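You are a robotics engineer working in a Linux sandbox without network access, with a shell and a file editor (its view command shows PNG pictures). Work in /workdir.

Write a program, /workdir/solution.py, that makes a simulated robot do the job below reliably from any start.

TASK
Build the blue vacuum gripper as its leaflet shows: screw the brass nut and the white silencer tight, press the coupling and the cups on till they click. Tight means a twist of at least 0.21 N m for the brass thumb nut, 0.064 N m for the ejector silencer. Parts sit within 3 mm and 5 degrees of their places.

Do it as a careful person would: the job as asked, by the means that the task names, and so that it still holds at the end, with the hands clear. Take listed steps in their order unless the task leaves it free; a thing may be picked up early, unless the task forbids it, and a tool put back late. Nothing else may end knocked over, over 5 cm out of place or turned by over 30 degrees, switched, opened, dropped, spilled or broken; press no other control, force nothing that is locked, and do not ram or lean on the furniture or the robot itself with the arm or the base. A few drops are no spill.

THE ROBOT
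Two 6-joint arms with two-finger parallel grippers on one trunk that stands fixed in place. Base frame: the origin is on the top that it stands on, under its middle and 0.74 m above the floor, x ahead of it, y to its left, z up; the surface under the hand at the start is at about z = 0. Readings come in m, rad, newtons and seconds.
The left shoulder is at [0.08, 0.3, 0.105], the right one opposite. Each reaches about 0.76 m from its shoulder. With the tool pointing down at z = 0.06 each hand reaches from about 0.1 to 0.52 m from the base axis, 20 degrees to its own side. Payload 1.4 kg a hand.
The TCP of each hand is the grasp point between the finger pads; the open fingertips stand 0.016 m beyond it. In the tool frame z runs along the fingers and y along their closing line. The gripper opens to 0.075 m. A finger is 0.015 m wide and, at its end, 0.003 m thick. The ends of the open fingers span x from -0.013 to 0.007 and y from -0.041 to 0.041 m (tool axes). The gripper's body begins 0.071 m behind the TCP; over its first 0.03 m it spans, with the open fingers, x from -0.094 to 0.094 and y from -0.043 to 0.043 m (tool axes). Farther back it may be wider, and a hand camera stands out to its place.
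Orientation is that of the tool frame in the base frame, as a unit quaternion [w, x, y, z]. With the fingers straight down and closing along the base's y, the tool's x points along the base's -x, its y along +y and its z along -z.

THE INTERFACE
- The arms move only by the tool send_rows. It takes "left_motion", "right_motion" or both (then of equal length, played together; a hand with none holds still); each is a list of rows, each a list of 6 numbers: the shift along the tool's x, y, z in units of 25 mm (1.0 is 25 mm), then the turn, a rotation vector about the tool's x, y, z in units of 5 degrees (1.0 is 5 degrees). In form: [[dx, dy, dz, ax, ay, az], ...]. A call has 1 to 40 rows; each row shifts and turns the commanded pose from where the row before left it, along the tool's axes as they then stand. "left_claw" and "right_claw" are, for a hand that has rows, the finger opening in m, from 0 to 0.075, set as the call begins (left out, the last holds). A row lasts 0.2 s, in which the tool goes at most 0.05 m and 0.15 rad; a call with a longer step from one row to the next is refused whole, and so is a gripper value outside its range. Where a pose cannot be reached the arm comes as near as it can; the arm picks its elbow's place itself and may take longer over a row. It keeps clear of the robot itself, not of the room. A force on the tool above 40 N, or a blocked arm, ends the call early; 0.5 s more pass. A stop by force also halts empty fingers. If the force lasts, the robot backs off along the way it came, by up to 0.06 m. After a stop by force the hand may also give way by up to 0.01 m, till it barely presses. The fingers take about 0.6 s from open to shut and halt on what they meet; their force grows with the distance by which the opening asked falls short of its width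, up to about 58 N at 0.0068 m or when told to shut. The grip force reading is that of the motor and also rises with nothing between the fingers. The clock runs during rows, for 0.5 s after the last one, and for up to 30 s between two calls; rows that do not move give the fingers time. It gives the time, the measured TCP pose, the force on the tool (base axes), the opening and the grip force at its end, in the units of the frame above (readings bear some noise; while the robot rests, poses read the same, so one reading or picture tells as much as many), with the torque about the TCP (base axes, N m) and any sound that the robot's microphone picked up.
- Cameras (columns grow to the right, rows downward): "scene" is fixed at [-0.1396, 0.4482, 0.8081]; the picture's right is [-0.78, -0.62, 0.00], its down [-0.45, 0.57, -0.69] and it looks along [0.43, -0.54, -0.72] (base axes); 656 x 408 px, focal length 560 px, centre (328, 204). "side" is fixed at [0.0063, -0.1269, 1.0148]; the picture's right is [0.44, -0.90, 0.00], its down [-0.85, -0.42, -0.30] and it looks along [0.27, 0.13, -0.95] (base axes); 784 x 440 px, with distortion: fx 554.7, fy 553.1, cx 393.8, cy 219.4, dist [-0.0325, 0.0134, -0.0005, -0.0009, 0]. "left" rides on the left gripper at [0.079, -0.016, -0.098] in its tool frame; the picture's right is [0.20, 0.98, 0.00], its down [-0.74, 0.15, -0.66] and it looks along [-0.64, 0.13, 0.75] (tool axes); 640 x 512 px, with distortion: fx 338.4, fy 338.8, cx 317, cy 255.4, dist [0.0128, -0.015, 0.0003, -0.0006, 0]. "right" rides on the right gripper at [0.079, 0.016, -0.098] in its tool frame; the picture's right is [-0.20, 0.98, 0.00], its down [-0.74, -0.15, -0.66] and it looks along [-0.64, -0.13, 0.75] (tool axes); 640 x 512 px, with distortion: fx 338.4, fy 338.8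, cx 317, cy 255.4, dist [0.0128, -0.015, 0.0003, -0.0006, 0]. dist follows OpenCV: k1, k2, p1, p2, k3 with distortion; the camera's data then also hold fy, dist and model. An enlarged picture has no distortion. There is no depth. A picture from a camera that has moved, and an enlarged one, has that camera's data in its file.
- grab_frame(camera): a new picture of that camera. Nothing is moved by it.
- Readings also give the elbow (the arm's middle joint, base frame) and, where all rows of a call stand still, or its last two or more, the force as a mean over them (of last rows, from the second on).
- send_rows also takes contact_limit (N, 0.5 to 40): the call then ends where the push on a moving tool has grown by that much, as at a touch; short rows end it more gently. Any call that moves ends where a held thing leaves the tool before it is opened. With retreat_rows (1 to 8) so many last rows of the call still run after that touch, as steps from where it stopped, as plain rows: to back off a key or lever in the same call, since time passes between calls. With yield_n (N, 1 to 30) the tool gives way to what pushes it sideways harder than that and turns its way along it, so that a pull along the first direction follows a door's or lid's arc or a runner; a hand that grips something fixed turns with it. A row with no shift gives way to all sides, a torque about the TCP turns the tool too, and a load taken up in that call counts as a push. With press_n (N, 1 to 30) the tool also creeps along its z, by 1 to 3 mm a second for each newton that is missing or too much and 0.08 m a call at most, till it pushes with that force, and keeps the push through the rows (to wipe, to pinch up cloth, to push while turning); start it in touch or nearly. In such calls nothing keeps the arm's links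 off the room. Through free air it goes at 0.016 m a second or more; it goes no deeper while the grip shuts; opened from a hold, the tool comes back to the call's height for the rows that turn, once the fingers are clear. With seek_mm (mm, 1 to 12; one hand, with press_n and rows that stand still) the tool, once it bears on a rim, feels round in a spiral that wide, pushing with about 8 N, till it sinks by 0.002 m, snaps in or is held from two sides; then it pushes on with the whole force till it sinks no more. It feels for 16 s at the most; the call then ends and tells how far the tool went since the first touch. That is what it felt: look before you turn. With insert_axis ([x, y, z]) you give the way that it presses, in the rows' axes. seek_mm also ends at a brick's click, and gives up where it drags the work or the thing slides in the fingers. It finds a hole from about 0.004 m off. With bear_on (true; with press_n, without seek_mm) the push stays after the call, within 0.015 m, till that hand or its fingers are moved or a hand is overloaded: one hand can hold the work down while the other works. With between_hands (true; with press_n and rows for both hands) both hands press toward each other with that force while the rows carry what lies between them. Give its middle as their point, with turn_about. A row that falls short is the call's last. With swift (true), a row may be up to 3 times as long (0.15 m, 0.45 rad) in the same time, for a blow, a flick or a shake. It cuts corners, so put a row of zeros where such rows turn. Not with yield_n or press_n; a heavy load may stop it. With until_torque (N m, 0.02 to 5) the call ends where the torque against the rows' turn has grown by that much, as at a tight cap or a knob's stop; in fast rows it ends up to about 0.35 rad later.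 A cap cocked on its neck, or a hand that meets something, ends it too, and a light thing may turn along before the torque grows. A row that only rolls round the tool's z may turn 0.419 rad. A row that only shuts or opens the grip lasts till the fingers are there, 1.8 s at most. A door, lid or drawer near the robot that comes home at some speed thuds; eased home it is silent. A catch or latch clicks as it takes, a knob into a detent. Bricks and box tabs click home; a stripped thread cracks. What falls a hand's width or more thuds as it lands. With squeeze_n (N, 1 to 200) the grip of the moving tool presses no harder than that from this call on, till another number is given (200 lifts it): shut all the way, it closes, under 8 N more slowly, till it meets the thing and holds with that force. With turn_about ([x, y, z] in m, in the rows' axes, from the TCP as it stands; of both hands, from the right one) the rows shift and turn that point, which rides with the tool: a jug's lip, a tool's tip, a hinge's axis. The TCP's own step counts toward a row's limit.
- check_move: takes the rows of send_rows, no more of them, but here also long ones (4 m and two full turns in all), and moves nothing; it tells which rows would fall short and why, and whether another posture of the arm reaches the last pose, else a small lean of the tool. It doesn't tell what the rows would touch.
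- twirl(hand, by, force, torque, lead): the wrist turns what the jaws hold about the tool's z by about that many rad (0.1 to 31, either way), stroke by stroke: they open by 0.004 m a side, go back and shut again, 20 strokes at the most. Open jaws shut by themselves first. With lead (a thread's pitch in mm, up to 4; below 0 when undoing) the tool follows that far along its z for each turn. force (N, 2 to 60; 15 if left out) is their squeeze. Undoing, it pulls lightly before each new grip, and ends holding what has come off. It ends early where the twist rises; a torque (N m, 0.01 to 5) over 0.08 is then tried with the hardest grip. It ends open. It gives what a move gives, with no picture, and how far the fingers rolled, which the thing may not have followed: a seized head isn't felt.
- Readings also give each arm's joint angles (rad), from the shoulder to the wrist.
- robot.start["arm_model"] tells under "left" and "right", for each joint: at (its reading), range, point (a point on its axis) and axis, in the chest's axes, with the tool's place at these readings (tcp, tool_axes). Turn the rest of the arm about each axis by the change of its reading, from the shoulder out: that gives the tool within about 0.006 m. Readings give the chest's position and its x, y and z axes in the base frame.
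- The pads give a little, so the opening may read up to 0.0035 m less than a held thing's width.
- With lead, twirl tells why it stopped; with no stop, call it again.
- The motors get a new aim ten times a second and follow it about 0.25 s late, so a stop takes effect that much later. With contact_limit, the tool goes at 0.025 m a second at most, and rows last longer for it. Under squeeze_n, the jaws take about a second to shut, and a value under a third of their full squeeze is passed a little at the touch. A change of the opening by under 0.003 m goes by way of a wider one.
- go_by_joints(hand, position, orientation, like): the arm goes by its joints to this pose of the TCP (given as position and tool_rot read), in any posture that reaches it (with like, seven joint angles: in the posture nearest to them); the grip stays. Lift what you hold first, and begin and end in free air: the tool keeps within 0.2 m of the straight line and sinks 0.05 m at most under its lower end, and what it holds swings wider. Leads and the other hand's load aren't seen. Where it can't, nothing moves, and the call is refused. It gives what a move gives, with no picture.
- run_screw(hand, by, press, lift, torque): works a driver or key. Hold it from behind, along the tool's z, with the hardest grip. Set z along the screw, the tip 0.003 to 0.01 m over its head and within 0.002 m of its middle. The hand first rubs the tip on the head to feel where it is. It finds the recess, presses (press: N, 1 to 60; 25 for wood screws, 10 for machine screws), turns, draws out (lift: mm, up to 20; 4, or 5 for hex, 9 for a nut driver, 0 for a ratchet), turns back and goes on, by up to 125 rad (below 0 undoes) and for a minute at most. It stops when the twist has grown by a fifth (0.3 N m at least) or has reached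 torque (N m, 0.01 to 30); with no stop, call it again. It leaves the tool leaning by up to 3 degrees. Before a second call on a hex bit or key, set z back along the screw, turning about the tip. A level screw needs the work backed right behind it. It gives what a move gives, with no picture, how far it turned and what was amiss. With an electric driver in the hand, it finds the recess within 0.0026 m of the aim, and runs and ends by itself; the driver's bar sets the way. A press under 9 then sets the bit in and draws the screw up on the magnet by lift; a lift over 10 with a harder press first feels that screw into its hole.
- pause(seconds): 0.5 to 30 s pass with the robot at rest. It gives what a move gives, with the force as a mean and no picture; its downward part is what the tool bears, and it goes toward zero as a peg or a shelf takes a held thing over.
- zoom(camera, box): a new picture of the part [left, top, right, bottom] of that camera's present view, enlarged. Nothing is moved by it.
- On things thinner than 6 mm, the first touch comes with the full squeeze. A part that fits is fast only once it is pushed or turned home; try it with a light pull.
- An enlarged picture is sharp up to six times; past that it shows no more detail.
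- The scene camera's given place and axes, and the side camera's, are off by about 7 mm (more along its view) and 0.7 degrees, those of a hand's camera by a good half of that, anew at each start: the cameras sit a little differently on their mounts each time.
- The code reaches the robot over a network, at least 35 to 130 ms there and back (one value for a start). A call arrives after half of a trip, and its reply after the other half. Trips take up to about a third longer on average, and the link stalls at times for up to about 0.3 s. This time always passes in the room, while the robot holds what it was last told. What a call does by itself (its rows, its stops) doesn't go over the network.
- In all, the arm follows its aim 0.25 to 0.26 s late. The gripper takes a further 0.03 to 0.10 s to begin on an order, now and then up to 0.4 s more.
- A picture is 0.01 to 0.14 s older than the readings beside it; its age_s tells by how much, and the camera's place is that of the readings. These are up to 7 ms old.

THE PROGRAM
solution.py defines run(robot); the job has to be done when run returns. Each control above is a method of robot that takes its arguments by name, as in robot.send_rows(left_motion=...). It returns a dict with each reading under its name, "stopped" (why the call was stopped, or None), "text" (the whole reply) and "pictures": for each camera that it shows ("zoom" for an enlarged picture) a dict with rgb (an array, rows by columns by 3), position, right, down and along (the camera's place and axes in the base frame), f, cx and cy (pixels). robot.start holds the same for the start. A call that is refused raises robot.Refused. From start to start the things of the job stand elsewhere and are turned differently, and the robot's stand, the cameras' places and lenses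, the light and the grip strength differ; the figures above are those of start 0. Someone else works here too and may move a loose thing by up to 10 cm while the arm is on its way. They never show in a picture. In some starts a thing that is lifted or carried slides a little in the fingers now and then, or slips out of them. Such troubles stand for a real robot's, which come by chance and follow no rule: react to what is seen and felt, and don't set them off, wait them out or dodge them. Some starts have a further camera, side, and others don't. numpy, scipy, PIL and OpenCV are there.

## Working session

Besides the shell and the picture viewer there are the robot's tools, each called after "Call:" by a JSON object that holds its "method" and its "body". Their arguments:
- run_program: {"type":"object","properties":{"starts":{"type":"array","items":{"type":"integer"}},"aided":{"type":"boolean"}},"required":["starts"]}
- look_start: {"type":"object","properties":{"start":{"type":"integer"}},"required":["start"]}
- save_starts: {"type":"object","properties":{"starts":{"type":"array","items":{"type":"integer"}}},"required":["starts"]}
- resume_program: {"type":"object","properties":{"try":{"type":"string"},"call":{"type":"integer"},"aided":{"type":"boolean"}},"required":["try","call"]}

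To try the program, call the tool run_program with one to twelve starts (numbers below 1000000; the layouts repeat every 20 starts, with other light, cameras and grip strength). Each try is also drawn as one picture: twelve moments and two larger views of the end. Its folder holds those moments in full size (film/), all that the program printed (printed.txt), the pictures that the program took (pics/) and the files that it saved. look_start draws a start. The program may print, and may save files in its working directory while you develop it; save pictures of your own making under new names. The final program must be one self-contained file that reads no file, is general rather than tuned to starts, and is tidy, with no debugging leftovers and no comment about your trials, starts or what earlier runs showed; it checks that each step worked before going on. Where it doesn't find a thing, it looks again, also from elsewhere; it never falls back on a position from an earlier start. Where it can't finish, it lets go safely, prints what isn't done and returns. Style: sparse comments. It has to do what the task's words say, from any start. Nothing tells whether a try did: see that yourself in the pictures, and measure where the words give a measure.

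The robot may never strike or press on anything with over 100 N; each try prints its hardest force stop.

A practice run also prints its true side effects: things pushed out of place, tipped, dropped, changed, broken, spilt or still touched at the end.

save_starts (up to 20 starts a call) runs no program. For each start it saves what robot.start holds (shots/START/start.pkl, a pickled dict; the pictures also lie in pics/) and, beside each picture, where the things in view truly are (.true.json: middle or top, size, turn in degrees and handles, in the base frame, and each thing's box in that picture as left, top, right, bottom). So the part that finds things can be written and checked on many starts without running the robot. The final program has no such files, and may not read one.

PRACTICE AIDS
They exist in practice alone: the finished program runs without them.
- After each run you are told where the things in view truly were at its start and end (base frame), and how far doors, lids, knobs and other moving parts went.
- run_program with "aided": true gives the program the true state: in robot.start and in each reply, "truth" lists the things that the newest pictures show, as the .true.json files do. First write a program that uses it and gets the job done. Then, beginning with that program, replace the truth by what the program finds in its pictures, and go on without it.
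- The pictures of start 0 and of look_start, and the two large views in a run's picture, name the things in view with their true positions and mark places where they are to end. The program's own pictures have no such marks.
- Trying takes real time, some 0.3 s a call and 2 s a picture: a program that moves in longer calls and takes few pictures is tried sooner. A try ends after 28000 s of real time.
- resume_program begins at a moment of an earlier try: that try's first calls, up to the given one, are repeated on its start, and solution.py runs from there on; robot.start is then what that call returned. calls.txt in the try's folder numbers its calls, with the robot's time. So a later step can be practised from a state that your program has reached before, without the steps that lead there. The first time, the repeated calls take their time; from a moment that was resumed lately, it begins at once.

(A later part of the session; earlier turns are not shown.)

```bash
cd /workdir; cat dev/p1_geom.py
```

```text
"""Builds the four-cup vacuum gripper: stems, clamp plate, nut, silencer, coupling, cups."""
from dataclasses import dataclass, replace
from functools import partial
from itertools import product

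import cv2
import numpy as np
from scipy.spatial import ConvexHull
from scipy.spatial.transform import Rotation

MM = 1e-3
DEG = np.pi / 180
AHEAD, SIDEWAYS, UP = np.eye(3)


class Trouble(Exception):
    """A step did not work and may be tried again."""


# ---------------------------------------------------------------- frames (most take stacks too)

SKEW = np.cross(np.eye(3), np.eye(3)[:, None]).reshape(3, 9)


def norm(vector):
    return np.sqrt(np.square(vector).sum(-1))


def unit(vector):
    return vector / np.maximum(norm(vector), 1e-12)[..., None]


def skew(vector):
    return (vector @ SKEW).reshape(np.shape(vector)[:-1] + (3, 3))


def cross(a, b):
    return (skew(a) @ np.asarray(b)[..., None])[..., 0]


def rot(vector):
    angle = np.maximum(norm(vector), 1e-9)[..., None, None]
    k = skew(vector) / angle
    return np.eye(3) + np.sin(angle) * k + (1 - np.cos(angle)) * k @ k


def rotvec(turn):
    sine = turn.reshape(turn.shape[:-2] + (9,)) @ SKEW.T / 2
    size = np.maximum(norm(sine), 1e-12)
    return sine * (np.arctan2(size, (np.trace(turn, axis1=-2, axis2=-1) - 1) / 2) / size)[..., None]


def squared(axes):
    """The turn nearest to three rounded axes."""
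    u, _, v = np.linalg.svd(np.array(axes).T)
    return u @ v


def swing(a, b):
    """The shortest turn that takes direction a to direction b."""
    axis = cross(a, b)
    return rot(unit(axis) * np.arctan2(norm(axis), np.dot(a, b)))


def frame(position=(0, 0, 0), turn=np.eye(3)):
    pose = np.zeros(np.broadcast_shapes(np.shape(position)[:-1], turn.shape[:-2]) + (4, 4))
    pose[..., :3, :3], pose[..., :3, 3], pose[..., 3, 3] = turn, position, 1
    return pose


def spun(angle, axis=UP):
    return frame(turn=rot(np.multiply.outer(angle, axis)))


def inverse(pose):
    turn = pose[..., :3, :3].swapaxes(-1, -2)
    return frame(-(turn @ pose[..., :3, 3:])[..., 0], turn)


def apply(pose, points):
    points = np.asarray(points, float)
    origin = pose[..., None, :3, 3] if pose.ndim > 2 and points.ndim > 1 else pose[..., :3, 3]
    return points @ pose[..., :3, :3].swapaxes(-1, -2) + origin


def nudged(pose, step):
    """The pose shifted by step[:3] and turned about its origin by step[3:], in base axes."""
    return frame(pose[..., :3, 3] + step[..., :3], rot(step[..., 3:]) @ pose[..., :3, :3])


def shifted(pose, shift):
    return frame(pose[..., :3, 3] + shift, pose[..., :3, :3])


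def difference(pose, origin):
    turn = pose[..., :3, :3] @ origin[..., :3, :3].swapaxes(-1, -2)
    return np.concatenate([pose[..., :3, 3] - origin[..., :3, 3], rotvec(turn)], -1)


def steps(start, goal, count):
    way = difference(goal, start)
    return list(nudged(start, np.linspace(way / count, way, count)))


def lean(pose):
    return np.arccos(np.clip(pose[..., 2, 2], -1, 1))


def attitude(pose):
    """0 for upright, 1 for lying, 2 for upside down."""
    return np.digitize(lean(pose), [40 * DEG, 140 * DEG])


def heading(pose):
    return np.arctan2(pose[..., 1, 0], pose[..., 0, 0])


def flat_distance(a, b):
    return norm(a[..., :2, 3] - b[..., :2, 3])


def hand_pose(position, yaw, tilt=0.0):
    """Fingers down, the camera looking along yaw; a positive tilt points the fingers that way too."""
    return frame(position) @ spun(yaw) @ spun(np.pi - tilt, SIDEWAYS)


def grid(*ranges):
    return [values.ravel() for values in np.meshgrid(*ranges, indexing='ij')]


# ---------------------------------------------------------------- shapes

def line_edge(a, b, spacing=3 * MM):
    """An edge is rows of point and tangent."""
    count = max(2, int(norm(b - a) / spacing))
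    share = (np.arange(count)[:, None] + 0.5) / count
    return np.c_[a + share * (b - a), np.tile(unit(b - a), (count, 1))]


def circle_edge(centre, radius, count=0):
    count = count or int(np.clip(radius / MM * 4, 12, 48))
    a = np.arange(count) * 2 * np.pi / count
    return np.c_[centre + radius * np.c_[np.cos(a), np.sin(a), 0 * a], -np.sin(a), np.cos(a), 0 * a]


class Block:
    """A convex solid."""

    def __init__(self, corners, edges=None, colour=None):
        self.corners = np.array(corners, float)
        self.planes = np.unique(ConvexHull(self.corners).equations.round(9), axis=0)
        self.centre = self.corners.mean(0)
        self.reach = norm(self.corners - self.centre).max()
        self.height = self.corners[:, 2].max()
        self.lines = edges
        self.pieces = [(self.corners, colour)]

    def gap(self, points):
        return (points @ self.planes[:, :3].T + self.planes[:, 3]).max(-1)

    def contains(self, points):
        return self.gap(points) < -0.2 * MM

    def edges(self, eye):
        return self.lines

    def rests(self):
        return spun(np.arange(0, 180, 10) * DEG)


def box(x, y, z, holes=(), colour=None):
    """A box from ranges in mm, with the outline of its top and of the holes (x, y, radius) in it."""
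    ring = np.array([(x[0], y[0], z[1]), (x[1], y[0], z[1]), (x[1], y[1], z[1]), (x[0], y[1], z[1])]) * MM
    edges = [line_edge(ring[i - 1], ring[i]) for i in range(4)]
    edges += [circle_edge(np.array([a, b, z[1]]) * MM, r * MM) for a, b, r in holes]
    return Block(np.r_[ring, ring - UP * (z[1] - z[0]) * MM], np.vstack(edges), colour)


class Lathe:
    """A solid of revolution: its profile is (radius, height) in mm, from the foot up."""

    def __init__(self, profile, rims=(), marks=(), colours=((np.inf, None),)):
        self.radii, self.heights = np.array(profile, float).T * MM
        self.radius, self.height = self.radii.max(), self.heights[-1]
        self.centre = UP * self.height / 2
        self.reach = np.hypot(self.radius, self.height / 2)
        rings = [(self.radii[i], self.heights[i]) for i in rims] + [(r * MM, z * MM) for r, z in marks]
        self.rings = [circle_edge(UP * z, r) for r, z in rings]
        self.steps = np.flatnonzero(np.diff(self.heights) > 0)
        self.pieces = []
        for i in self.steps:
            ends = [circle_edge(UP * self.heights[k], self.radii[k], 20)[:, :3] for k in (i, i + 1)]
            colour = next(name for top, name in colours if self.heights[i] < top * MM - 1e-6)
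            self.pieces.append((np.vstack(ends), colour))
        self.corners = np.vstack([points for points, _ in self.pieces])

    def gap(self, points):
        i, z = self.steps, points[..., 2:]
        out = norm(points[..., :2])[..., None] - np.maximum(self.radii[i], self.radii[i + 1])
        over = np.maximum(self.heights[i] - z, z - self.heights[i + 1])
        return (np.hypot(np.maximum(out, 0), np.maximum(over, 0)) + np.minimum(np.maximum(out, over), 0)).min(-1)

    def contains(self, points):
        z = points[..., 2]
        inside = norm(points[..., :2]) < np.interp(z, self.heights, self.radii) - 0.1 * MM
        return inside & (z > self.heights[0] + 0.1 * MM) & (z < self.height - 0.1 * MM)

    def edges(self, eye):
        found = list(self.rings)
        for i in np.flatnonzero(np.diff(self.heights) > 1.9 * MM):
            (r0, r1), (z0, z1) = self.radii[i:i + 2], self.heights[i:i + 2]
            cosine = (r0 + (r1 - r0) / (z1 - z0) * (eye[2] - z0)) / max(np.hypot(*eye[:2]), 1e-6)
            if abs(cosine) < 0.95:
                for angle in np.arctan2(eye[1], eye[0]) + np.arccos(cosine) * np.array([1, -1]):
                    out = np.array([np.cos(angle), np.sin(angle), 0])
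                    found.append(line_edge(out * r0 + UP * z0, out * r1 + UP * z1, MM))
        return np.vstack(found)

    def rests(self):
        """The poses in which it can lie with its middle over the origin, the upright one first."""
        section = np.r_[np.c_[self.radii, self.heights], np.c_[-self.radii, self.heights]] - self.centre[1:]
        hull, poses = ConvexHull(section), []
        for ends, (out, along, offset) in sorted(zip(hull.simplices, hull.equations), key=lambda side: side[1][1]):
            span = section[ends] @ [-along, out]
            if out > -1e-6 and span.min() < 0 < span.max() and np.ptp(span) > 7 * MM:
                pose = frame(-offset * UP) @ spun(np.arctan2(out, -along), SIDEWAYS) @ frame(-self.centre)
                poses += list(spun(np.arange(0, 360, 15 if out > 0.1 else 360) * DEG) @ pose)
        return np.array(poses)


class Balls:
    def __init__(self, centres, radii):
        self.centres, self.radii = centres, radii
        self.centre = centres.mean(0)
        self.reach = (norm(centres - self.centre) + radii).max()
        shell = unit(np.array(grid(*[(-1, 0, 1)] * 3)).T)
        self.pieces = [(centre + 1.05 * radius * shell, None) for centre, radius in zip(centres, radii)]

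    def gap(self, points):
        return (norm(points[..., None, :] - self.centres) - self.radii).min(-1)


@dataclass(eq=False)
class Thing:
    name: str
    shape: object
    pose: np.ndarray
    score: float = 0.0

    @property
    def middle(self):
        return apply(self.pose, self.shape.centre)

    @property
    def top(self):
        return apply(self.pose, self.shape.corners)[:, 2].max()

    def at(self, pose):
        return Thing(self.name, self.shape, pose, self.score)


def clearance(points, radii, things, floor=0.0, most=30 * MM):
    """For each set of balls, the least gap to the things or to a floor."""
    gaps = np.minimum(points[..., 2] - radii - floor, most)
    for thing in things:
        near = norm(points - thing.middle) < thing.shape.reach + radii + most
        if near.any():
            gap = thing.shape.gap(apply(inverse(thing.pose), points[near])) - np.broadcast_to(radii, near.shape)[near]
            gaps[near] = np.minimum(gaps[near], gap)
    return gaps.min(-1)


def leaflet(foot, right, left):
    """A card that leans back from its foot, with its prop."""
    corners = [(foot + x, y, z) for y in (right, left) for x, z in ((0, -44), (130, 225), (205, -44))]
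    return Thing('leaflet', Block(np.array(corners) * MM), frame())


SOCKETS = [(x, y) for x in (17, -17) for y in (45, -45)]
PORT_Y = 86
BODY_TOP = 44 * MM

SHAPES = {
    'stem': Lathe([(4, 0), (5, 1), (5, 12), (9, 12), (9, 17), (6, 17), (6, 35.5), (4.8, 39), (3.5, 39), (3.5, 46),
                   (2.5, 47)], rims=(1, 3, 4, 7), marks=[(1.5, 47)], colours=[(99, 'brass')]),
    'plate': box((-28, 28), (-58, 58), (0, 9), [(x, y, 6.5) for x, y in SOCKETS] + [(0, 0, 4.5)], 'pale'),
    'nut': Lathe([(8, 0), (8, 4.5), (14.4, 4.5), (14.4, 15)], rims=(0, 2, 3), marks=[(4.5, 15), (4.5, 0)],
                 colours=[(99, 'brass')]),
    'coupling': Lathe([(8.1, 0), (8.45, 0.4), (8.45, 19.3), (6, 19.3), (6, 20.3), (7.5, 20.3), (7.5, 23.3), (7, 23.9)],
                      rims=(1, 2, 5, 6), marks=[(2.95, 23.9), (4.25, 0)], colours=[(20, 'dark'), (99, 'blue')]),
    'silencer': Lathe([(9, 0), (9, 9.5), (8.6, 9.5), (8.6, 27), (7.1, 29)], rims=(0, 2, 3, 4),
                      colours=[(9.5, 'dark'), (99, 'pale')]),
    'cup': Lathe([(9, 0), (9, 10), (12.5, 14), (12.5, 15), (9, 19), (13, 23), (13, 24)], rims=(0, 2, 5, 6),
                 colours=[(99, 'orange')]),
    'rack': box((-40, 40), (-40, 40), (0, 18), colour='pale'),
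}
FLAT = ('plate', 'rack')
RESTS = {name: shape.rests() for name, shape in SHAPES.items()}

# The body and what stands around it, in the frame of the middle of the body's top.
BODY = [
    Thing('body', box((-33, 33), (-100, 100), (-18, 0), [(x, y, 5.4) for x, y in SOCKETS]), frame()),
    Thing('stud', Lathe([(3.9, 0), (3.9, 23.5), (3, 25)], rims=(2,)), frame()),
    Thing('nipple', Lathe([(9, 0), (9, 1.5), (8, 3), (4, 3), (4, 11.5), (2.7, 13)], marks=[(1.9, 13)]),
          frame([0, PORT_Y * MM, 0])),
    Thing('port', Lathe([(9, 0), (9, 1.5), (8, 3), (3.9, 3), (3.9, 9), (3, 11)], rims=(5,)),
          frame([0, -PORT_Y * MM, 0])),
]
STAND = [Thing('stand', box(*ranges), frame())
         for ranges in (((-51, 51), (-70, 70), (-44, -33)), ((-28, 28), (-28, 28), (-33, -18)))]
NEIGHBOURS = [Thing('neighbour', box(*ranges), frame())
              for ranges in (((-250, 190), (345, 900), (-44, 10)), ((-500, -30), (-900, -372), (-44, 35)))]
NEIGHBOURS += [leaflet(-46, -885, -413), leaflet(170, 408, 875)]
TAPES = np.array([-323, 311]) * MM
POLE = Thing('pole', Lathe([(50, 0), (50, 40), (42, 40), (42, 85), (24, 85), (24, 900)]), frame())
BACK = Thing('back', box((-400, -35), (-130, 130), (0, 600)), frame())  # no arm reaches round the pole
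```

```bash
cd /workdir; cat dev/p2_vision.py
```

```text
# ---------------------------------------------------------------- seeing

class View:
    """A picture with the pose of its camera."""

    def __init__(self, picture, pose=None):
        axes = [picture['right'], picture['down'], picture['along']]
        self.pose = frame(picture['position'], squared(axes)) if pose is None else pose
        self.focal = np.array([picture['f'], picture.get('fy', picture['f'])])
        self.centre = np.array([picture['cx'], picture['cy']])
        self.dist = np.array(picture.get('dist', np.zeros(5)))
        self.size = np.array(picture['rgb'].shape[1::-1])
        smooth = cv2.GaussianBlur(picture['rgb'].astype(np.float32), (0, 0), 0.7)
        red, green, blue = np.moveaxis(np.log(smooth + 8), -1, 0)
        self.tones = np.dstack([(red + green + blue) / 3, red - green, blue - green])
        self.signal = np.sqrt(smooth + 8)

    @property
    def eye(self):
        return self.pose[:3, 3]

    def bend(self, n):
        k1, k2, p1, p2, k3 = self.dist
        x, y = n[..., 0], n[..., 1]
        r = np.minimum(x * x + y * y, 2.0)
        gain = 1 + r * (k1 + r * (k2 + r * k3))
        return np.stack([x * gain + 2 * p1 * x * y + p2 * (r + 2 * x * x),
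                         y * gain + 2 * p2 * x * y + p1 * (r + 2 * y * y)], -1)

    def depth(self, points):
        return (points - self.eye) @ self.pose[:3, 2]

    def pixel(self, points):
        local = (points - self.eye) @ self.pose[:3, :3]
        return self.bend(np.clip(local[..., :2] / np.maximum(local[..., 2:], 5 * MM), -9, 9)) * self.focal + self.centre

    def ray(self, pixels):
        target = (np.asarray(pixels, float) - self.centre) / self.focal
        n = target
        for _ in range(4):
            n = n + target - self.bend(n)
        return np.concatenate([n, np.ones_like(n[..., :1])], -1) @ self.pose[:3, :3].T

    def on_level(self, pixels, height):
        ray = self.ray(pixels)
        return self.eye + ray * (height - self.eye[2]) / np.minimum(ray[..., 2:], -1e-3)

    def shows(self, pixels, border=3):
        return ((pixels > border) & (pixels < self.size - 1 - border)).all(-1)

    def lookup(self, mask, points, border=3):
        """Which of the points fall on the mask."""
        pixels = self.pixel(points)
        u, v = np.moveaxis(np.clip(pixels, 0, self.size - 1).astype(int), -1, 0)
        return self.shows(pixels, border) & (self.depth(points) > 0.05) & mask[v, u]

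    def scale(self, point):
        """Pixels to the metre at that point."""
        return self.focal[0] / max(self.depth(point), 0.02)

    def colours(self):
        light, red, blue = np.moveaxis(cv2.GaussianBlur(self.tones, (0, 0), 0.6), -1, 0)
        mat = (red < -0.22) & (red > -0.65) & (blue < 0.05) & (blue > -0.35)
        level = 4.6
        if (mat & (light > 4)).mean() > 0.05:
            level, mat_red, mat_blue = np.median(self.tones[mat & (light > 4)], axis=0)
            red, blue = red - mat_red - 0.38, blue - mat_blue - 0.13
        warm = red + 0.5 * blue
        dark = light < level - 0.8
        return {'brass': (blue < -0.42) & (warm < 0),
                'orange': (red > 0.3) & (warm >= 0),
                'blue': (blue > 0.17) & (red < -0.4),
                'pale': (np.abs(red + 0.03) < 0.17) & (np.abs(blue) < 0.2) & (light > level - 0.6),
                'dark': dark,
                'mat': (np.abs(red + 0.38) < 0.15) & (np.abs(blue + 0.13) < 0.17) & ~dark}

    def draw(self, canvas, points, value=1, corner=(0, 0)):
        if len(points):
            hull = cv2.convexHull(((self.pixel(points) - corner) * 8).round().astype(np.int32))
            cv2.fillConvexPoly(canvas, hull, value, shift=3)

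    def cover(self, things, margin=0):
        canvas = np.zeros(self.size[::-1], np.uint8)
        for thing in things:
            for points, _ in thing.shape.pieces:
                self.draw(canvas, in_front(self, apply(thing.pose, points)))
        return cv2.dilate(canvas, np.ones((2 * margin + 1,) * 2, np.uint8)) > 0


def in_front(view, points, near=0.02):
    """The corners of a convex solid, cut off where it reaches behind the camera."""
    depth = view.depth(points) - near
    front, back = points[depth > 0], points[depth <= 0]
    share = (depth[depth > 0][:, None] / (depth[depth > 0][:, None] - depth[depth <= 0]))[..., None]
    return np.r_[front, (front[:, None] + share * (back - front[:, None])).reshape(-1, 3)]


def sample(image, pixels):
    pixels = pixels.astype(np.float32)
    return cv2.remap(image, pixels[..., 0], pixels[..., 1], cv2.INTER_LINEAR, borderMode=cv2.BORDER_REPLICATE)


def hidden(points, eye, things, margin=0.0):
    """Which points lie behind one of the things, seen from the eye."""
    covered = np.zeros(len(points), bool)
    way = unit(eye - points)
    for thing in things:
        along = ((thing.middle - points) * way).sum(1)
        miss = norm(points + along[:, None] * way - thing.middle)
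        reach = thing.shape.reach + margin
        near = np.flatnonzero(~covered & (miss < reach) & (along > -reach))
        if len(near):
            first = np.maximum(along[near] - reach, 0.4 * MM + 2 * margin)
            last = np.minimum(along[near] + reach, norm(eye - points[near]))
            steps = first[:, None] + (last - first)[:, None] * np.linspace(0, 1, 60)
            local = apply(inverse(thing.pose), points[near, None] + steps[..., None] * way[near, None])
            inside = thing.shape.gap(local) < margin if margin else thing.shape.contains(local)
            covered[near] = inside.any(1)
    return covered


def outline(view, things, others):
    """The visible edges of the things: points, their pixels and the normals in the picture."""
    points, ahead = [], []
    for thing in things:
        edges = thing.shape.edges(apply(inverse(thing.pose), view.eye))
        points.append(apply(thing.pose, edges[:, :3]))
        ahead.append(apply(thing.pose, edges[:, :3] + 0.1 * MM * edges[:, 3:]))
    points, ahead = np.vstack(points), np.vstack(ahead)
    pixels = view.pixel(points)
    keep = view.shows(pixels) & (view.depth(points) > 0.03)
    keep[keep] = ~hidden(points[keep], view.eye, things)
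    keep[keep] = ~hidden(points[keep], view.eye, others, 0.8 * MM)
    tangents = unit(view.pixel(ahead[keep]) - pixels[keep])
    return points[keep], pixels[keep], tangents[:, ::-1] * [-1, 1]


def best_shift(view, pixels, normals, reach):
    """The shift in the picture, up to reach pixels, that lays an outline on the most edges, and its worth."""
    step = max(1.0, reach / 14)
    signal = cv2.GaussianBlur(view.signal, (0, 0), 0.6 * step)
    grid = np.arange(-reach, reach + 0.1, step)
    shifts = np.stack(np.meshgrid(grid, grid), -1).reshape(-1, 2)
    spots = pixels + shifts[:, None]
    change = norm(sample(signal, spots + normals * step) - sample(signal, spots - normals * step))
    score = (change / (change + 1.0)).mean(1) * (1 - 0.1 * (shifts ** 2).sum(1) / reach ** 2)
    return shifts[np.argmax(score)], score.max()


def find_edges(view, pixels, normals, reach):
    """For each point, the offset along its normal of the likeliest edge, and that edge's strength."""
    offsets = np.arange(-int(reach) - 2, int(reach) + 2.1, 0.5)
    spots = pixels[:, None] + normals[:, None] * offsets[:, None]
    side = normals[:, None, ::-1] * [-1, 1]
    profile = sum(sample(view.signal, spots + k * side) for k in (-1.5, 0, 1.5)) / 3
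    change = norm(profile[:, 4:] - profile[:, :-4])
    left, mid, right = change[:, :-2], change[:, 1:-1], change[:, 2:]
    offsets = offsets[3:-3]
    worth = np.sqrt(mid) * ((mid >= left) & (mid > right)) * np.exp(-0.7 * (offsets / reach) ** 2)
    k = np.argmax(worth, axis=1)
    a, b, c = (values[np.arange(len(k)), k] for values in (left, mid, right))
    between = np.clip(0.25 * (a - c) / np.minimum(a - 2 * b + c, -1e-6), -0.25, 0.25)
    return offsets[k] + between, b * (worth.max(1) > 0)


@dataclass
class Fit:
    pose: np.ndarray
    support: float
    count: int
    information: np.ndarray


def fit_pose(views, things, others=(), search=4 * MM, spread=(4 * MM, 4 * DEG), first=1.5 * MM):
    """Lays the edges of rigidly joined things on the pictures and gives the pose of the first."""
    start = pose = things[0].pose
    origin = inverse(start)
    prior = np.diag(1 / np.repeat(spread, 3) ** 2) if len(spread) == 2 else np.diag(1 / np.square(spread))

    def outlines():
        return [(view, *outline(view, placed(things, pose @ origin), others)) for view in views]

    view, points, pixels, normals = outlines()[0]
    if search and len(points) > 8:
        middle = points.mean(0)
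        shift = best_shift(view, pixels, normals, search * view.scale(middle))[0] / view.scale(middle)
        start = pose = shifted(pose, view.pose[:3, :2] @ shift)
    support, count, information = 0.0, 0, np.zeros((6, 6))
    for reach in first * np.array([1, 0.6, 0.35, 0.2, 0.2]):
        matches = []
        for view, points, pixels, normals in outlines():
            if len(points):
                span = max(reach * view.scale(points.mean(0)), 1.5)
                offsets, strength = find_edges(view, pixels, normals, span)
                matches.append((view, apply(inverse(pose), points), pixels + normals * offsets[:, None], normals,
                                np.clip(strength / 0.4 - 0.4, 0, 1), np.full(len(points), max(span / 3, 0.5))))
        if sum(len(match[1]) for match in matches) < 12:
            return Fit(pose, 0.0, 0, information)
        trust, width = (np.concatenate([match[k] for match in matches]) for k in (4, 5))

        def errors(at):
            return np.concatenate([((v.pixel(apply(at, local)) - seen) * n).sum(1) for v, local, seen, n, *_ in matches])

        slope = (np.array([errors(at) for at in nudged(pose, np.eye(6) * 1e-6)]) - errors(pose)).T / 1e-6
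        for _ in range(4):
            error = errors(pose)
            weight = trust / (1 + (error / width) ** 2) ** 2 / (3 * width) ** 2
            information = slope.T @ (weight[:, None] * slope)
            pull = slope.T @ (weight * error) + prior @ difference(pose, start)
            pose = nudged(pose, -np.linalg.solve(information + prior, pull))
        good = (trust > 0.3) & (np.abs(errors(pose)) < 1.5 * width)
        support, count = good.mean(), int(good.sum())
    return Fit(pose, support, count, information)


def search_pose(view, things, others):
    """As fit_pose, from a guess that may be centimetres and some degrees off."""
    start = things[0].pose
    points, _, normals = outline(view, things, others)
    if len(points) < 30:
        return Fit(start, 0.0, 0, np.zeros((6, 6)))
    scale, guesses = view.scale(points.mean(0)), []
    for yaw, nearer in zip(*grid(np.arange(-9, 10, 3) * DEG, [-14 * MM, 0, 14 * MM])):
        pose = nudged(start, np.r_[unit(view.eye - points.mean(0)) * nearer, UP * yaw])
        shift, worth = best_shift(view, view.pixel(apply(pose @ inverse(start), points[::2])), normals[::2], 28 * MM * scale)
        guesses.append((worth, shifted(pose, view.pose[:3, :2] @ shift / scale)))
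    fits = []
    for _, pose in sorted(guesses, key=lambda guess: -guess[0])[:8]:
        for first in (7 * MM, 3 * MM):
            fit = fit_pose([view], placed(things, pose @ inverse(start)), others, 0, (10 * MM, 4 * DEG), first)
            pose = fit.pose
        fits.append(fit)
        if fit.support > 0.7:
            break
    return max(fits, key=lambda fit: fit.support)


def placed(things, pose):
    return [thing.at(pose @ thing.pose) for thing in things]


def silhouette(view, thing, corner, size):
    """For each of the thing's colours, where it shows in a window of the picture."""
    canvas = np.zeros(size[::-1], np.uint8)
    pieces = [(apply(thing.pose, points), colour) for points, colour in thing.shape.pieces]
    names = sorted({colour for _, colour in pieces})
    for points, colour in sorted(pieces, key=lambda piece: -norm(piece[0].mean(0) - view.eye)):
        view.draw(canvas, points, names.index(colour) + 1, corner)
    return {name: canvas == k + 1 for k, name in enumerate(names)}


def match(view, colours, free, thing, middle, extent):
    """Slides a resting part over a blob of colour; gives how well it explains it, and where."""
    level = thing.middle[2]
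    thing = thing.at(shifted(thing.pose, view.on_level(middle, level) - thing.middle))
    pixels = view.pixel(apply(thing.pose, thing.shape.corners))
    corner, size = np.floor(pixels.min(0)).astype(int) - 1, np.ceil(np.ptp(pixels, axis=0)).astype(int) + 3
    if size.max() > 500:
        return -np.inf, thing
    slide = np.maximum(np.abs(extent - size) // 2, size // 4) + 3
    window = np.stack(np.meshgrid(*[np.arange(c - s, c + n + s) for c, n, s in zip(corner, size, slide)]), -1)
    inside = view.shows(window, 0)
    x, y = np.moveaxis(np.clip(window, 0, view.size - 1), -1, 0)
    gain = 0
    for colour, mask in silhouette(view, thing, corner, size).items():
        worth = np.where(colours[colour][y, x], 1, np.where(colours['mat'][y, x], -1, -0.2)) * (inside & free[y, x])
        gain = gain + cv2.matchTemplate(worth.astype(np.float32), mask.astype(np.float32), cv2.TM_CCORR)
    _, best, _, at = cv2.minMaxLoc(gain)
    thing.pose = shifted(thing.pose, view.on_level(view.pixel(thing.middle) + at - slide, level) - thing.middle)
    return best * (1.12 if lean(thing.pose) < 0.1 else 1), thing


KINDS = {'pale': ('plate', 'rack', 'silencer'), 'orange': ('cup',), 'brass': ('stem', 'nut'),
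         'blue': ('coupling',), 'dark': ('coupling',)}


def spot(view, colours, free, ground):
    """The parts that stand out from the ground, as far as the free pixels of a picture show them."""
    found, free = [], free.copy()
    for colour, names in KINDS.items():
        left = (cv2.morphologyEx(colours[colour].astype(np.uint8), cv2.MORPH_OPEN, np.ones((3, 3))) > 0) & ground
        for _ in range(12):
            count, labels, stats, centres = cv2.connectedComponentsWithStats((left & free).astype(np.uint8))
            areas = [stats[k, 4] / view.scale(view.on_level(centres[k], 0.015)) ** 2 * (stats[k, 4] > 20)
                     for k in range(1, count)]
            if max(areas, default=0) < (8 * MM) ** 2:
                break
            blob = labels == np.argmax(areas) + 1
            pixels = np.argwhere(blob)[:, ::-1]
            extent, usable = np.ptp(pixels, axis=0), free & ground if colour == 'pale' else free
            tries = [match(view, colours, usable, Thing(name, SHAPES[name], rest), pixels.mean(0), extent)
                     for name in names for rest in RESTS[name]]
            tries = [match(view, colours, usable, thing, view.pixel(thing.middle), extent)
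                     for _, thing in sorted(tries, key=lambda result: -result[0])[:8]]
            thing = max(tries, key=lambda result: result[0])[1]
            shown = silhouette(view, thing, (0, 0), view.size)
            whole = np.any(list(shown.values()), axis=0)
            grown = cv2.dilate(whole.astype(np.uint8), np.ones((7, 7))) > 0
            right, area = np.array([((mask & usable & colours[name]).sum(), (mask & usable).sum())
                                    for name, mask in shown.items()]).T
            visible = (whole & usable).sum() / max(whole.sum(), 1)
            in_frame = view.shows(view.pixel(apply(thing.pose, thing.shape.corners)), 0).mean()
            fill = right.sum() / max(area.sum(), 1) * (right >= 0.25 * area).all()
            spill = (colours[colour] & ground & grown & ~whole).sum() / max((grown & ~whole).sum(), 1)
            note('blob', colour, thing.name, round(lean(thing.pose) / DEG), thing.middle, np.array([fill, spill, visible, in_frame]), level=2)  #D
            if fill > 0.55 and spill < 0.45 and visible * in_frame > 0.6:
                thing.score = fill * (visible * in_frame) ** 2 * view.scale(thing.middle) * MM
                found.append(thing)
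                free &= ~grown
            if thing not in found or not (blob & whole).any():
                left &= ~blob
    return found
```

```bash
cd /workdir; cat dev/p3_arm.py
```

```text
# ---------------------------------------------------------------- arms

JOINTS = [0, 1, 3, 4, 5, 6]
FRICTION = np.array([4, 10, 8, 7, 7, 6]) * 1e-3  # how far each motor trails its aim, rad
STIFFNESS = np.array([80, 80, 80, 10, 10, 10.0])  # N m for each rad that a motor is off its aim
PLAY = np.array([1.7, 0.7, 0.3, 0.6, 1.2, 0.5]) * 1e-3  # how far each link trails its motor, rad
SAG = np.array([0, 13.3, -8.1, 103, 90, 0]) * 1e-3  # rad for each kg m that a joint bears
MASSES = np.triu(np.tile([1.0, 0.6, 0.4, 0.9], (6, 1)), -1)
# What is unknown at each start: joint offsets, the arm's footing, the camera's seat.
SPREAD = np.r_[0.012, 0.015, 0.015, 0.05, 0.03, 0.06, [1.5 * MM] * 3, 6e-3, 6e-3, 3e-3, [4 * MM] * 3, [5e-3] * 3]
STILL = [0.0] * 6
WIDEST = 0.075
PAD = np.array([0.7, 0, 9]) * MM  # the middle of the pads' ends, in the tool frame


def finger_section(h):
    """The corners (x, y from the pad, z) of a finger at h mm from its tip."""
    thick = np.interp(h, [0, 28, 51, 87], [2.8, 7.7, 17.4, 28])
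    return np.array([(x, y, 16.4 - h) for x in (7, -5.6 - 0.86 * h) for y in (0, thick)]) * MM


FINGER = [Block(np.r_[finger_section(a), finger_section(b)]) for a, b in ((0, 28), (28, 87))]
FINGER_OUTLINE = np.array([(7.0, 17.4, -35), (6.8, 7.7, -11.5), (6.6, 2.8, 16.6), (6.2, 0, 15.6), (-5.4, 0, 15.4),
                           (-28.7, 0.56, -12)]) * MM
FINGER_POINTS = np.vstack([np.linspace(section[k], section[k + 2], 3 + h // 9) for k in (0, 1)
                           for h in (0, 4, 8, 13, 18, 24, 30, 37, 45, 54, 64, 75, 87) for section in [finger_section(h)]])
PALM = box((-92, 10), (-47, 47), (-101, -70))
FOOT = Lathe([(42, 0), (42, 60), (58, 60), (58, 150)])
FOOT_PLATE = box((-38, 38), (-104, 104), (0, 3))
# The robot keeps its hands, as it reads them, out of these.
FOOT_GUARD = Balls(np.r_[np.linspace((0, -67, 44.5), (0, 67, 44.5), 11), [(0, 0, 95), (0, 0, 113)]] * MM,
                   np.r_[[44.5] * 11, 65, 65] * MM)
POLE_GUARD = Thing('guard', Balls(np.array([45 * UP]) * MM, np.array([60]) * MM), frame())


def read_pose(reply, side):
    w, x, y, z = reply[side + '_tool_rot']
    return frame(reply[side + '_position'], Rotation.from_quat([x, y, z, w]).as_matrix())


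def both_fingers(points, opening):
    return [(points + SIDEWAYS * opening / 2) * [1, side, 1] for side in (1, -1)]


def reachable(q):
    return np.isfinite(q).all(-1)


class Arm:
    """One arm. Joint angles are as read; poses are true ones, by way of the calibration."""

    def __init__(self, robot, side):
        self.robot, self.side = robot, side
        self.inward = 1 if side == 'right' else -1
        model, chest = robot.start['arm_model'][side], np.array(robot.start['chest position'])
        self.rest, self.limits = np.array(model['at'])[JOINTS], np.array(model['range'])[JOINTS]
        self.points, self.axes = np.array(model['point'])[JOINTS] + chest, unit(np.array(model['axis'])[JOINTS])
        self.rest_tool = frame(model['tcp'] + chest, squared(model['tool_axes']))
        self.spans = np.diff(np.r_[self.points, [self.rest_tool[:3, 3]]], axis=0)[..., None]
        self.lens = View(robot.start['pictures'][side])
        self.given_mount = inverse(read_pose(robot.start, side)) @ self.lens.pose
        self.camera_middle = np.array([86, 16 * self.inward, -106]) * MM
        self.errors, self.seat, self.seat_weight = np.zeros(18), np.zeros(6), np.zeros((6, 6))
        self.seated, self.sightings = False, []
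        self.drag = np.zeros(6)  # which way friction holds each joint back, -1 to 1
        self.heard = ''
        self.read(robot.start)
        self.aim = self.motor
        self.held = None  # a Thing, in the tool frame

    # -- geometry

    def chain(self, q):
        """The tool's pose, and each joint's point and axis."""
        turns = rot(self.axes * (q - self.rest)[..., None])
        for k in range(1, 6):
            turns[..., k, :, :] = turns[..., k - 1, :, :] @ turns[..., k, :, :]
        spans = (turns @ self.spans)[..., 0]
        ends = self.points[0] + np.cumsum(spans, -2)
        tool = frame(ends[..., 5, :], turns[..., 5, :, :] @ self.rest_tool[:3, :3])
        return tool, ends - spans, (turns @ self.axes[..., None])[..., 0]

    def invert(self, pose, q=None):
        """The angles for a pose; NaN where there are none."""
        if q is None:
            wrist = apply(pose, [-0.044, 0, -0.17]) - self.points[0]
            bearing = np.arctan2(wrist[..., 1], wrist[..., 0])
            roll = (bearing - np.arctan2(pose[..., 1, 1], pose[..., 0, 1]) + 1.5 * np.pi) % (2 * np.pi) - np.pi
            q = np.stack(np.broadcast_arrays(bearing * self.inward, 0.2, 1.6, 1.2, np.pi / 2, roll * self.inward), -1)
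        for _ in range(16):
            tool, points, axes = self.chain(q)
            miss = difference(pose, tool)
            found = np.abs(miss).max(-1) < 2e-5
            if found.all():
                break
            slope = np.concatenate([cross(axes, tool[..., None, :3, 3] - points), axes], -1)
            step = np.linalg.solve(slope @ slope.swapaxes(-1, -2) + 1e-7 * np.eye(6), slope @ miss[..., None])[..., 0]
            q = q + step / np.maximum(1, 2 * np.abs(step).max(-1, keepdims=True))
        return np.where(found[..., None], q, np.nan)

    def bend(self, q, errors):
        tool, points, axes = self.chain(q)
        weights = np.concatenate([points[..., 2:5, :], apply(tool, [0, 0, -0.11])[..., None, :]], -2)
        levers = ((weights[..., None, :, :] - points[..., None, :]) * cross(axes, UP)[..., None, :]).sum(-1)
        return errors[..., :6] + SAG * (levers * MASSES).sum(-1)

    def footing(self, errors):
        """Where the arm stands, given that its tool starts about where it is read."""
        bent = self.chain(self.rest + self.bend(self.rest, errors))[0]
        return nudged(frame(self.rest_tool[:3, 3] + 1.8 * MM * UP), errors[..., 6:12]) @ frame(-bent[..., :3, 3])

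    def tool(self, q=None, errors=None):
        q, errors = self.q if q is None else q, self.errors if errors is None else errors
        return self.footing(errors) @ self.chain(q + self.bend(q, errors))[0]

    def camera(self, q=None, errors=None):
        return self.tool(q, errors) @ nudged(self.given_mount, (self.errors if errors is None else errors)[..., 12:])

    def joints_for(self, pose, seed=None, margin=0.03):
        """The angles that put the tool there; NaN where it is out of reach."""
        true = self.invert(inverse(self.footing(self.errors)) @ pose, seed)
        q = true - self.bend(true - self.bend(true, self.errors), self.errors)
        within = (q > self.limits[:, 0] + margin) & (q < self.limits[:, 1] - margin)
        return np.where(within.all(-1, keepdims=True), q, np.nan)

    def limbs(self, q):
        """Balls that cover the camera, the wrist, the forearm and the upper arm."""
        footing = self.footing(self.errors)
        tool, points, axes = self.chain(q + self.bend(q, self.errors))
        near = np.array([(60, 10 * self.inward, -105), (30, 0, -105), (-44, 0, -110), (-44, 0, -150)]) * MM
        near = np.r_[[self.camera_middle], near]
        motor = points[..., 4:5, :] - axes[..., 4:5, :] * self.inward * np.array([[-0.04], [0.01], [0.048]])
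        share = np.linspace(0, 1, 6)[:, None]
        rods = [points[..., k:k + 1, :] * (1 - share) + points[..., k - 1:k, :] * share for k in (3, 2)]
        radii = np.r_[20, 13, 15, 40, 36, 40, 42, 40, 45, [38] * 4, 55, 55, [42] * 4, 48] * MM
        return apply(footing, np.concatenate([apply(tool, near), motor, *rods], -2)), radii

    def gaps(self, q, things, opening, load=None):
        """The least gap between the arm, with its load, and the things or the robot's feet."""
        points = np.vstack([PALM.corners] + both_fingers(FINGER_POINTS, opening))
        guards = [POLE_GUARD] + [Thing('guard', FOOT_GUARD, frame(self.points[0] * [1, side, 0])) for side in (1, -1)]
        margins = np.r_[19, [-2] * 8, [2.5] * (len(points) - 8)] * MM
        guarded = clearance(apply(self.chain(q)[0], np.r_[[self.camera_middle], points]), margins, guards, -1)
        if load is not None:
            points = np.r_[points, apply(load.pose, load.shape.corners[::1 + len(load.shape.corners) // 60])]
            points = np.r_[points, apply(load.pose, load.shape.edges(UP)[::3, :3])]
        hand, (limbs, radii) = apply(self.tool(q), points), self.limbs(q)
        floor = np.r_[np.zeros(16), np.full(len(points) - 8, -4 * MM)]  # fingers and load may skim the mat
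        own = clearance(np.concatenate([limbs[..., :8, :], hand], -2), np.r_[radii[:8], np.zeros(len(points))],
                        things + self.foot(), floor)
        return np.min([own, guarded, clearance(limbs[..., 8:-2, :], radii[8:-2], things)], axis=0)

    def foot(self):
        return [Thing('arm', shape, frame(self.points[0] * [1, 1, 0])) for shape in (FOOT, FOOT_PLATE)]

    def fingers(self, tool=None):
        return [Thing('finger', Block(points), self.tool() if tool is None else tool) for block in FINGER
                for points in both_fingers(block.corners, self.width)]

    def bulk(self, q=None):
        """The whole arm, as things that are in the way or in the picture; the camera comes last."""
        q = self.q if q is None else q
        tool, (limbs, radii) = self.tool(q), self.limbs(q)
        balls = [Thing('arm', Balls(limbs[some], radii[some]), frame()) for some in (slice(3, None), slice(3))]
        return self.fingers(tool) + [Thing('arm', PALM, tool)] + self.foot() + balls

    # -- calibration

    def calibrate(self, body, free=False):
        """Finds the errors that best explain the sightings of the body; with free, the body's pose too."""
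        q, seen, weights = (np.array(column) for column in zip(*self.sightings))
        spread = np.r_[SPREAD, np.array([0.05, 0.05, 1 * MM, 0.01, 0.01, 0.1]) if free else np.full(6, 1e-6)]
        x = np.r_[self.errors, np.zeros(6)]
        for _ in range(4):
            tries = x + np.r_[[np.zeros(24)], np.eye(24) * 1e-6][:, None]
            miss = difference(self.camera(q, tries[..., :18]) @ seen, nudged(body, tries[..., 18:]))
            miss = (weights @ miss[..., None])[..., 0]
            miss = (miss / np.sqrt(1 + (miss[0] ** 2).sum(-1, keepdims=True) / 20)).reshape(25, -1)
            slope = (miss[1:] - miss[0]) / 1e-6
            curve, pull = slope @ slope.T + np.diag(1 / spread ** 2), slope @ miss[0] + x / spread ** 2
            curve[12:18, 12:18] += self.seat_weight
            pull[12:18] += self.seat_weight @ (x[12:18] - self.seat)
            x = x - np.linalg.solve(curve, pull)
        self.errors = x[:18]
        return nudged(body, x[18:])

    def find_seat(self):
        """Finds how the camera sits on the hand, from the outline of the open fingers."""
        view = self.look(apply(self.tool(), [0, 0, -0.005]), 0.1)
        view.pose = self.given_mount
        edges = [line_edge(a, b, 1.2 * MM)[1:-1] if norm(a - b) > 4 * MM else line_edge(a, b, 0.4 * MM)[1:-1]
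                 for corners in both_fingers(FINGER_OUTLINE, self.width) for a, b in zip(corners, corners[1:])]
        jaws = Block(np.eye(4)[:, :3] * MM + 0.2 * UP, np.vstack(edges))
        pivot = frame(self.given_mount[:3, 3])
        jaws.lines[:, :3] -= pivot[:3, 3]
        fits = []
        for nearer in np.array([0, 5, -5, 10, -10, 15, -15]) * MM:
            guess = Thing('fingers', jaws, shifted(pivot, unit(pivot[:3, 3]) * nearer))
            fit = fit_pose([view], [guess], (), 16 * MM, (5 * MM, 5e-3), 4 * MM)
            fits.append(fit_pose([view], [guess.at(fit.pose)], (), 0, (5 * MM, 5e-3), 0.8 * MM))
            if fits[-1].support > 0.75:
                break
        fit = max(fits, key=lambda fit: fit.support)
        show(view, 'seat', [Thing('fingers', jaws, fit.pose)], text=f'{fit.support:.2f}')  #D
        if fit.support < 0.6:
            return False
        self.seat = difference(pivot @ inverse(fit.pose) @ self.given_mount, self.given_mount)
        self.seat_weight = np.linalg.inv(np.linalg.inv(fit.information + np.diag(1 / SPREAD[12:] ** 2))
                                         + np.diag([0.15 * MM] * 3 + [1e-4] * 3) ** 2)
        self.errors[12:] = self.seat
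        note('seat', self.side, self.seat * 1e3, fit.support)  #D
        return True

    # -- moving

    def read(self, reply):
        self.reply = reply
        angles = np.array(reply[self.side + '_joint angles'])[JOINTS]
        refined = self.invert(read_pose(reply, self.side), angles)
        self.motor = refined if reachable(refined) else angles
        self.width = reply[self.side + '_grip_width']
        self.force = np.array(reply.get(self.side + '_mean force', reply[self.side + '_contact_force']))
        self.moment = np.array(reply[self.side + '_moment'])
        self.heard += str(reply.get('heard', ''))

    @property
    def q(self):
        return self.motor - self.drag * PLAY

    def rows(self, aims, swift):
        rows, last = [], self.chain(self.aim)[0]
        for goal in self.chain(np.array(aims))[0]:
            step = difference(goal, last)
            count = int(1 + max(norm(step[:3]) / 0.045, norm(step[3:]) / (0.4 if swift else 0.145)))
            for _ in range(count):
                rows.append(np.r_[step[:3] @ last[:3, :3] / 0.025, step[3:] @ last[:3, :3] / (5 * DEG)] / count)
                last = nudged(last, step / count)
        return [row.tolist() for row in rows]

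    def send(self, rows, opening=None, **options):
        if opening is not None:
            options[self.side + '_claw'] = float(np.clip(opening, 0, WIDEST))
        for k in range(0, len(rows), 40):
            try:
                self.read(self.robot.send_rows(**{self.side + '_motion': rows[k:k + 40]}, **options))
            except self.robot.Refused as refusal:
                self.lost_aim()
                raise Trouble(f'a move was refused: {refusal}')
            if self.reply['stopped']:
                self.lost_aim()
                raise Trouble(f'the {self.side} arm was stopped: {self.reply["stopped"]}')

    def lost_aim(self):
        self.aim, self.drag = self.motor, np.zeros(6)

    def drive(self, aims, drag, opening=None, wait=0, touching=False, **options):
        """Sends the motors through these aims. In free air, where they come to rest tells where the command is."""
        self.send(self.rows(aims, options.get('swift')) + [STILL] * wait, opening, **options)
        self.aim, self.drag = aims[-1], drag
        if 'out of reach' in self.reply['text'] and norm((self.tool(self.aim) - self.tool())[:3, 3]) > 12 * MM:
            self.lost_aim()
            raise Trouble(f'the {self.side} arm fell short of its aim')
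        if not touching:
            likely = self.motor + drag * FRICTION
            self.aim = likely + np.clip(0.4 * (self.aim - likely), -3e-3, 3e-3)

    def correct(self, shift):
        """Takes note that the command lies that far from where it was thought to be."""
        aim = self.invert(shifted(self.chain(self.aim)[0], shift), self.aim)
        if reachable(aim):
            self.aim = aim

    def bearing(self, q):
        """How far each motor must be led to push down with one newton on what the fingers hold."""
        tool, points, axes = self.chain(q + self.bend(q, self.errors))
        point = apply(tool, PAD if self.held is None else self.held.middle)
        return -cross(axes, point[..., None, :] - points)[..., 2] / STIFFNESS

    def twist(self):
        """The twist against a clockwise turn, beyond friction: by the moment read, and by how far the wrist lags."""
        lag = self.drag[5] * (self.aim - self.motor)[5] - 1.7 * FRICTION[5]
        return (self.moment[2] - 0.03 + 0.9 * STIFFNESS[5] * lag) / 2

    def follow(self, path, opening=None, wait=0, push=0.0, **options):
        """Runs through joint angles, leading each joint by as much as its friction holds it back."""
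        last, drag, aims = self.q, self.drag, []
        for q in path:
            drag = drag + (np.sign(q - last) - drag) * np.clip(np.abs(q - last) / 1.5e-3 - 0.3, 0, 1)
            aims.append(q + drag * (FRICTION + PLAY))
            last = q
        self.drive(aims + push * self.bearing(path), drag, opening, wait, **options)
        note('  moved', len(path), difference(self.tool(), self.tool(last)) * 1e3, 'F', self.force, 'M', self.moment, 'w', self.width * 1e3, self.reply['stopped'], level=1)  #D

    def path(self, poses, near=True):
        q = self.joints_for(np.array(poses), self.q if near else None, margin=0.003)
        if not reachable(q).all():
            raise Trouble(f'the {self.side} arm cannot reach the place')
        return q

    def sweep(self, start, goal, step=0.036):
        """Joint angles evenly spaced from start to goal."""
        tools = self.chain(np.linspace(start, goal, 5))[0]
        ways = difference(tools[1:], tools[:-1])
        count = int(1 + 4 * max(norm(ways[:, :3]).max(), norm(ways[:, 3:]).max() * 0.277) / step)
        return np.linspace(start, goal, count + 1)[1:]

    def move(self, *corners, step=0.012, **options):
        """Goes straight from corner to corner."""
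        poses = [self.tool()]
        for corner in corners:
            way = difference(corner, poses[-1])
            poses += steps(poses[-1], corner, int(1 + max(norm(way[:3]) / step, norm(way[3:]) / 0.13)))
        self.follow(self.path(poses[1:]), **options)

    def lift(self, rise, way=UP, **options):
        """Goes up in a straight line, or as far of the way as the arm reaches."""
        q = self.joints_for(shifted(self.tool(), np.outer([1, 2, 3], way) * rise / 3), self.q, margin=0.003)
        if reachable(q[0]):
            self.follow(q[reachable(q)], **options)

    def ease(self, goals, tremor=(2.1, 0.5), push=0.0, touching=False):
        """Goes through poses near by, a row for each, with a fading tremor that keeps the joints from sticking.

        With push (N, for each row) it also bears straight down on what it holds."""
        aims = self.path(goals) + np.multiply.outer(push, self.bearing(self.q))
        swings = np.linspace(*tremor, len(aims) - 1) * (-1) ** np.arange(len(aims) - 1)
        aims[:-1] += np.outer(swings, FRICTION * [1, 1, -1, 1, 1, 1])
        self.drive(aims, np.zeros(6), touching=touching)
        note('  eased', difference(self.tool(), goals[-1]) * 1e3, 'F', self.force * 1.0, 'e', (aims[-1] - self.motor) * 1e3, self.reply['stopped'], level=1)  #D

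    def settle(self, goal, within, tries=2):
        for _ in range(tries):
            miss = difference(self.tool(), goal)
            if norm(miss[:3] * [1, 1, 0.6]) > within or norm(miss[3:]) > 0.4 * DEG + 8 * within:
                self.ease(steps(self.tool(), goal, 3) + [goal] * 6)

    def open(self, opening):
        self.held = None
        self.send([STILL] * 2, opening, squeeze_n=200)
        note('  open', opening, 'w', self.width * 1e3, 'F', self.force, level=1)  #D

    def shut(self, force):
        for _ in range(3):
            self.send([STILL] * 3, 0, squeeze_n=force)
            note('  shut', force, 'w', self.width * 1e3, self.reply[self.side + '_finger_force'], 'F', self.force, level=1)  #D
            if self.reply[self.side + '_finger_force'] > 0.7 * min(force, 40):
                break

    def look(self, around=None, size=0.0):
        """The hand camera's whole picture, or the part of it that spans that size around a point."""
        if around is None:
            picture = self.robot.grab_frame(camera=self.side)['pictures'][self.side]
        else:
            self.lens.pose = self.camera()
            half = np.clip(size * self.lens.scale(around) / 2, 43, 250) * np.array([1.25, 1])
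            middle = np.clip(self.lens.pixel(around), half, self.lens.size - half)
            window = np.r_[middle - half, middle + half].tolist()
            picture = self.robot.zoom(camera=self.side, box=window)['pictures']['zoom']
        view = View(picture)
        motor = self.invert(view.pose @ inverse(self.given_mount), self.motor)
        if reachable(motor):
            self.motor = motor
        view.pose, view.q = self.camera(), self.q
        return view
```

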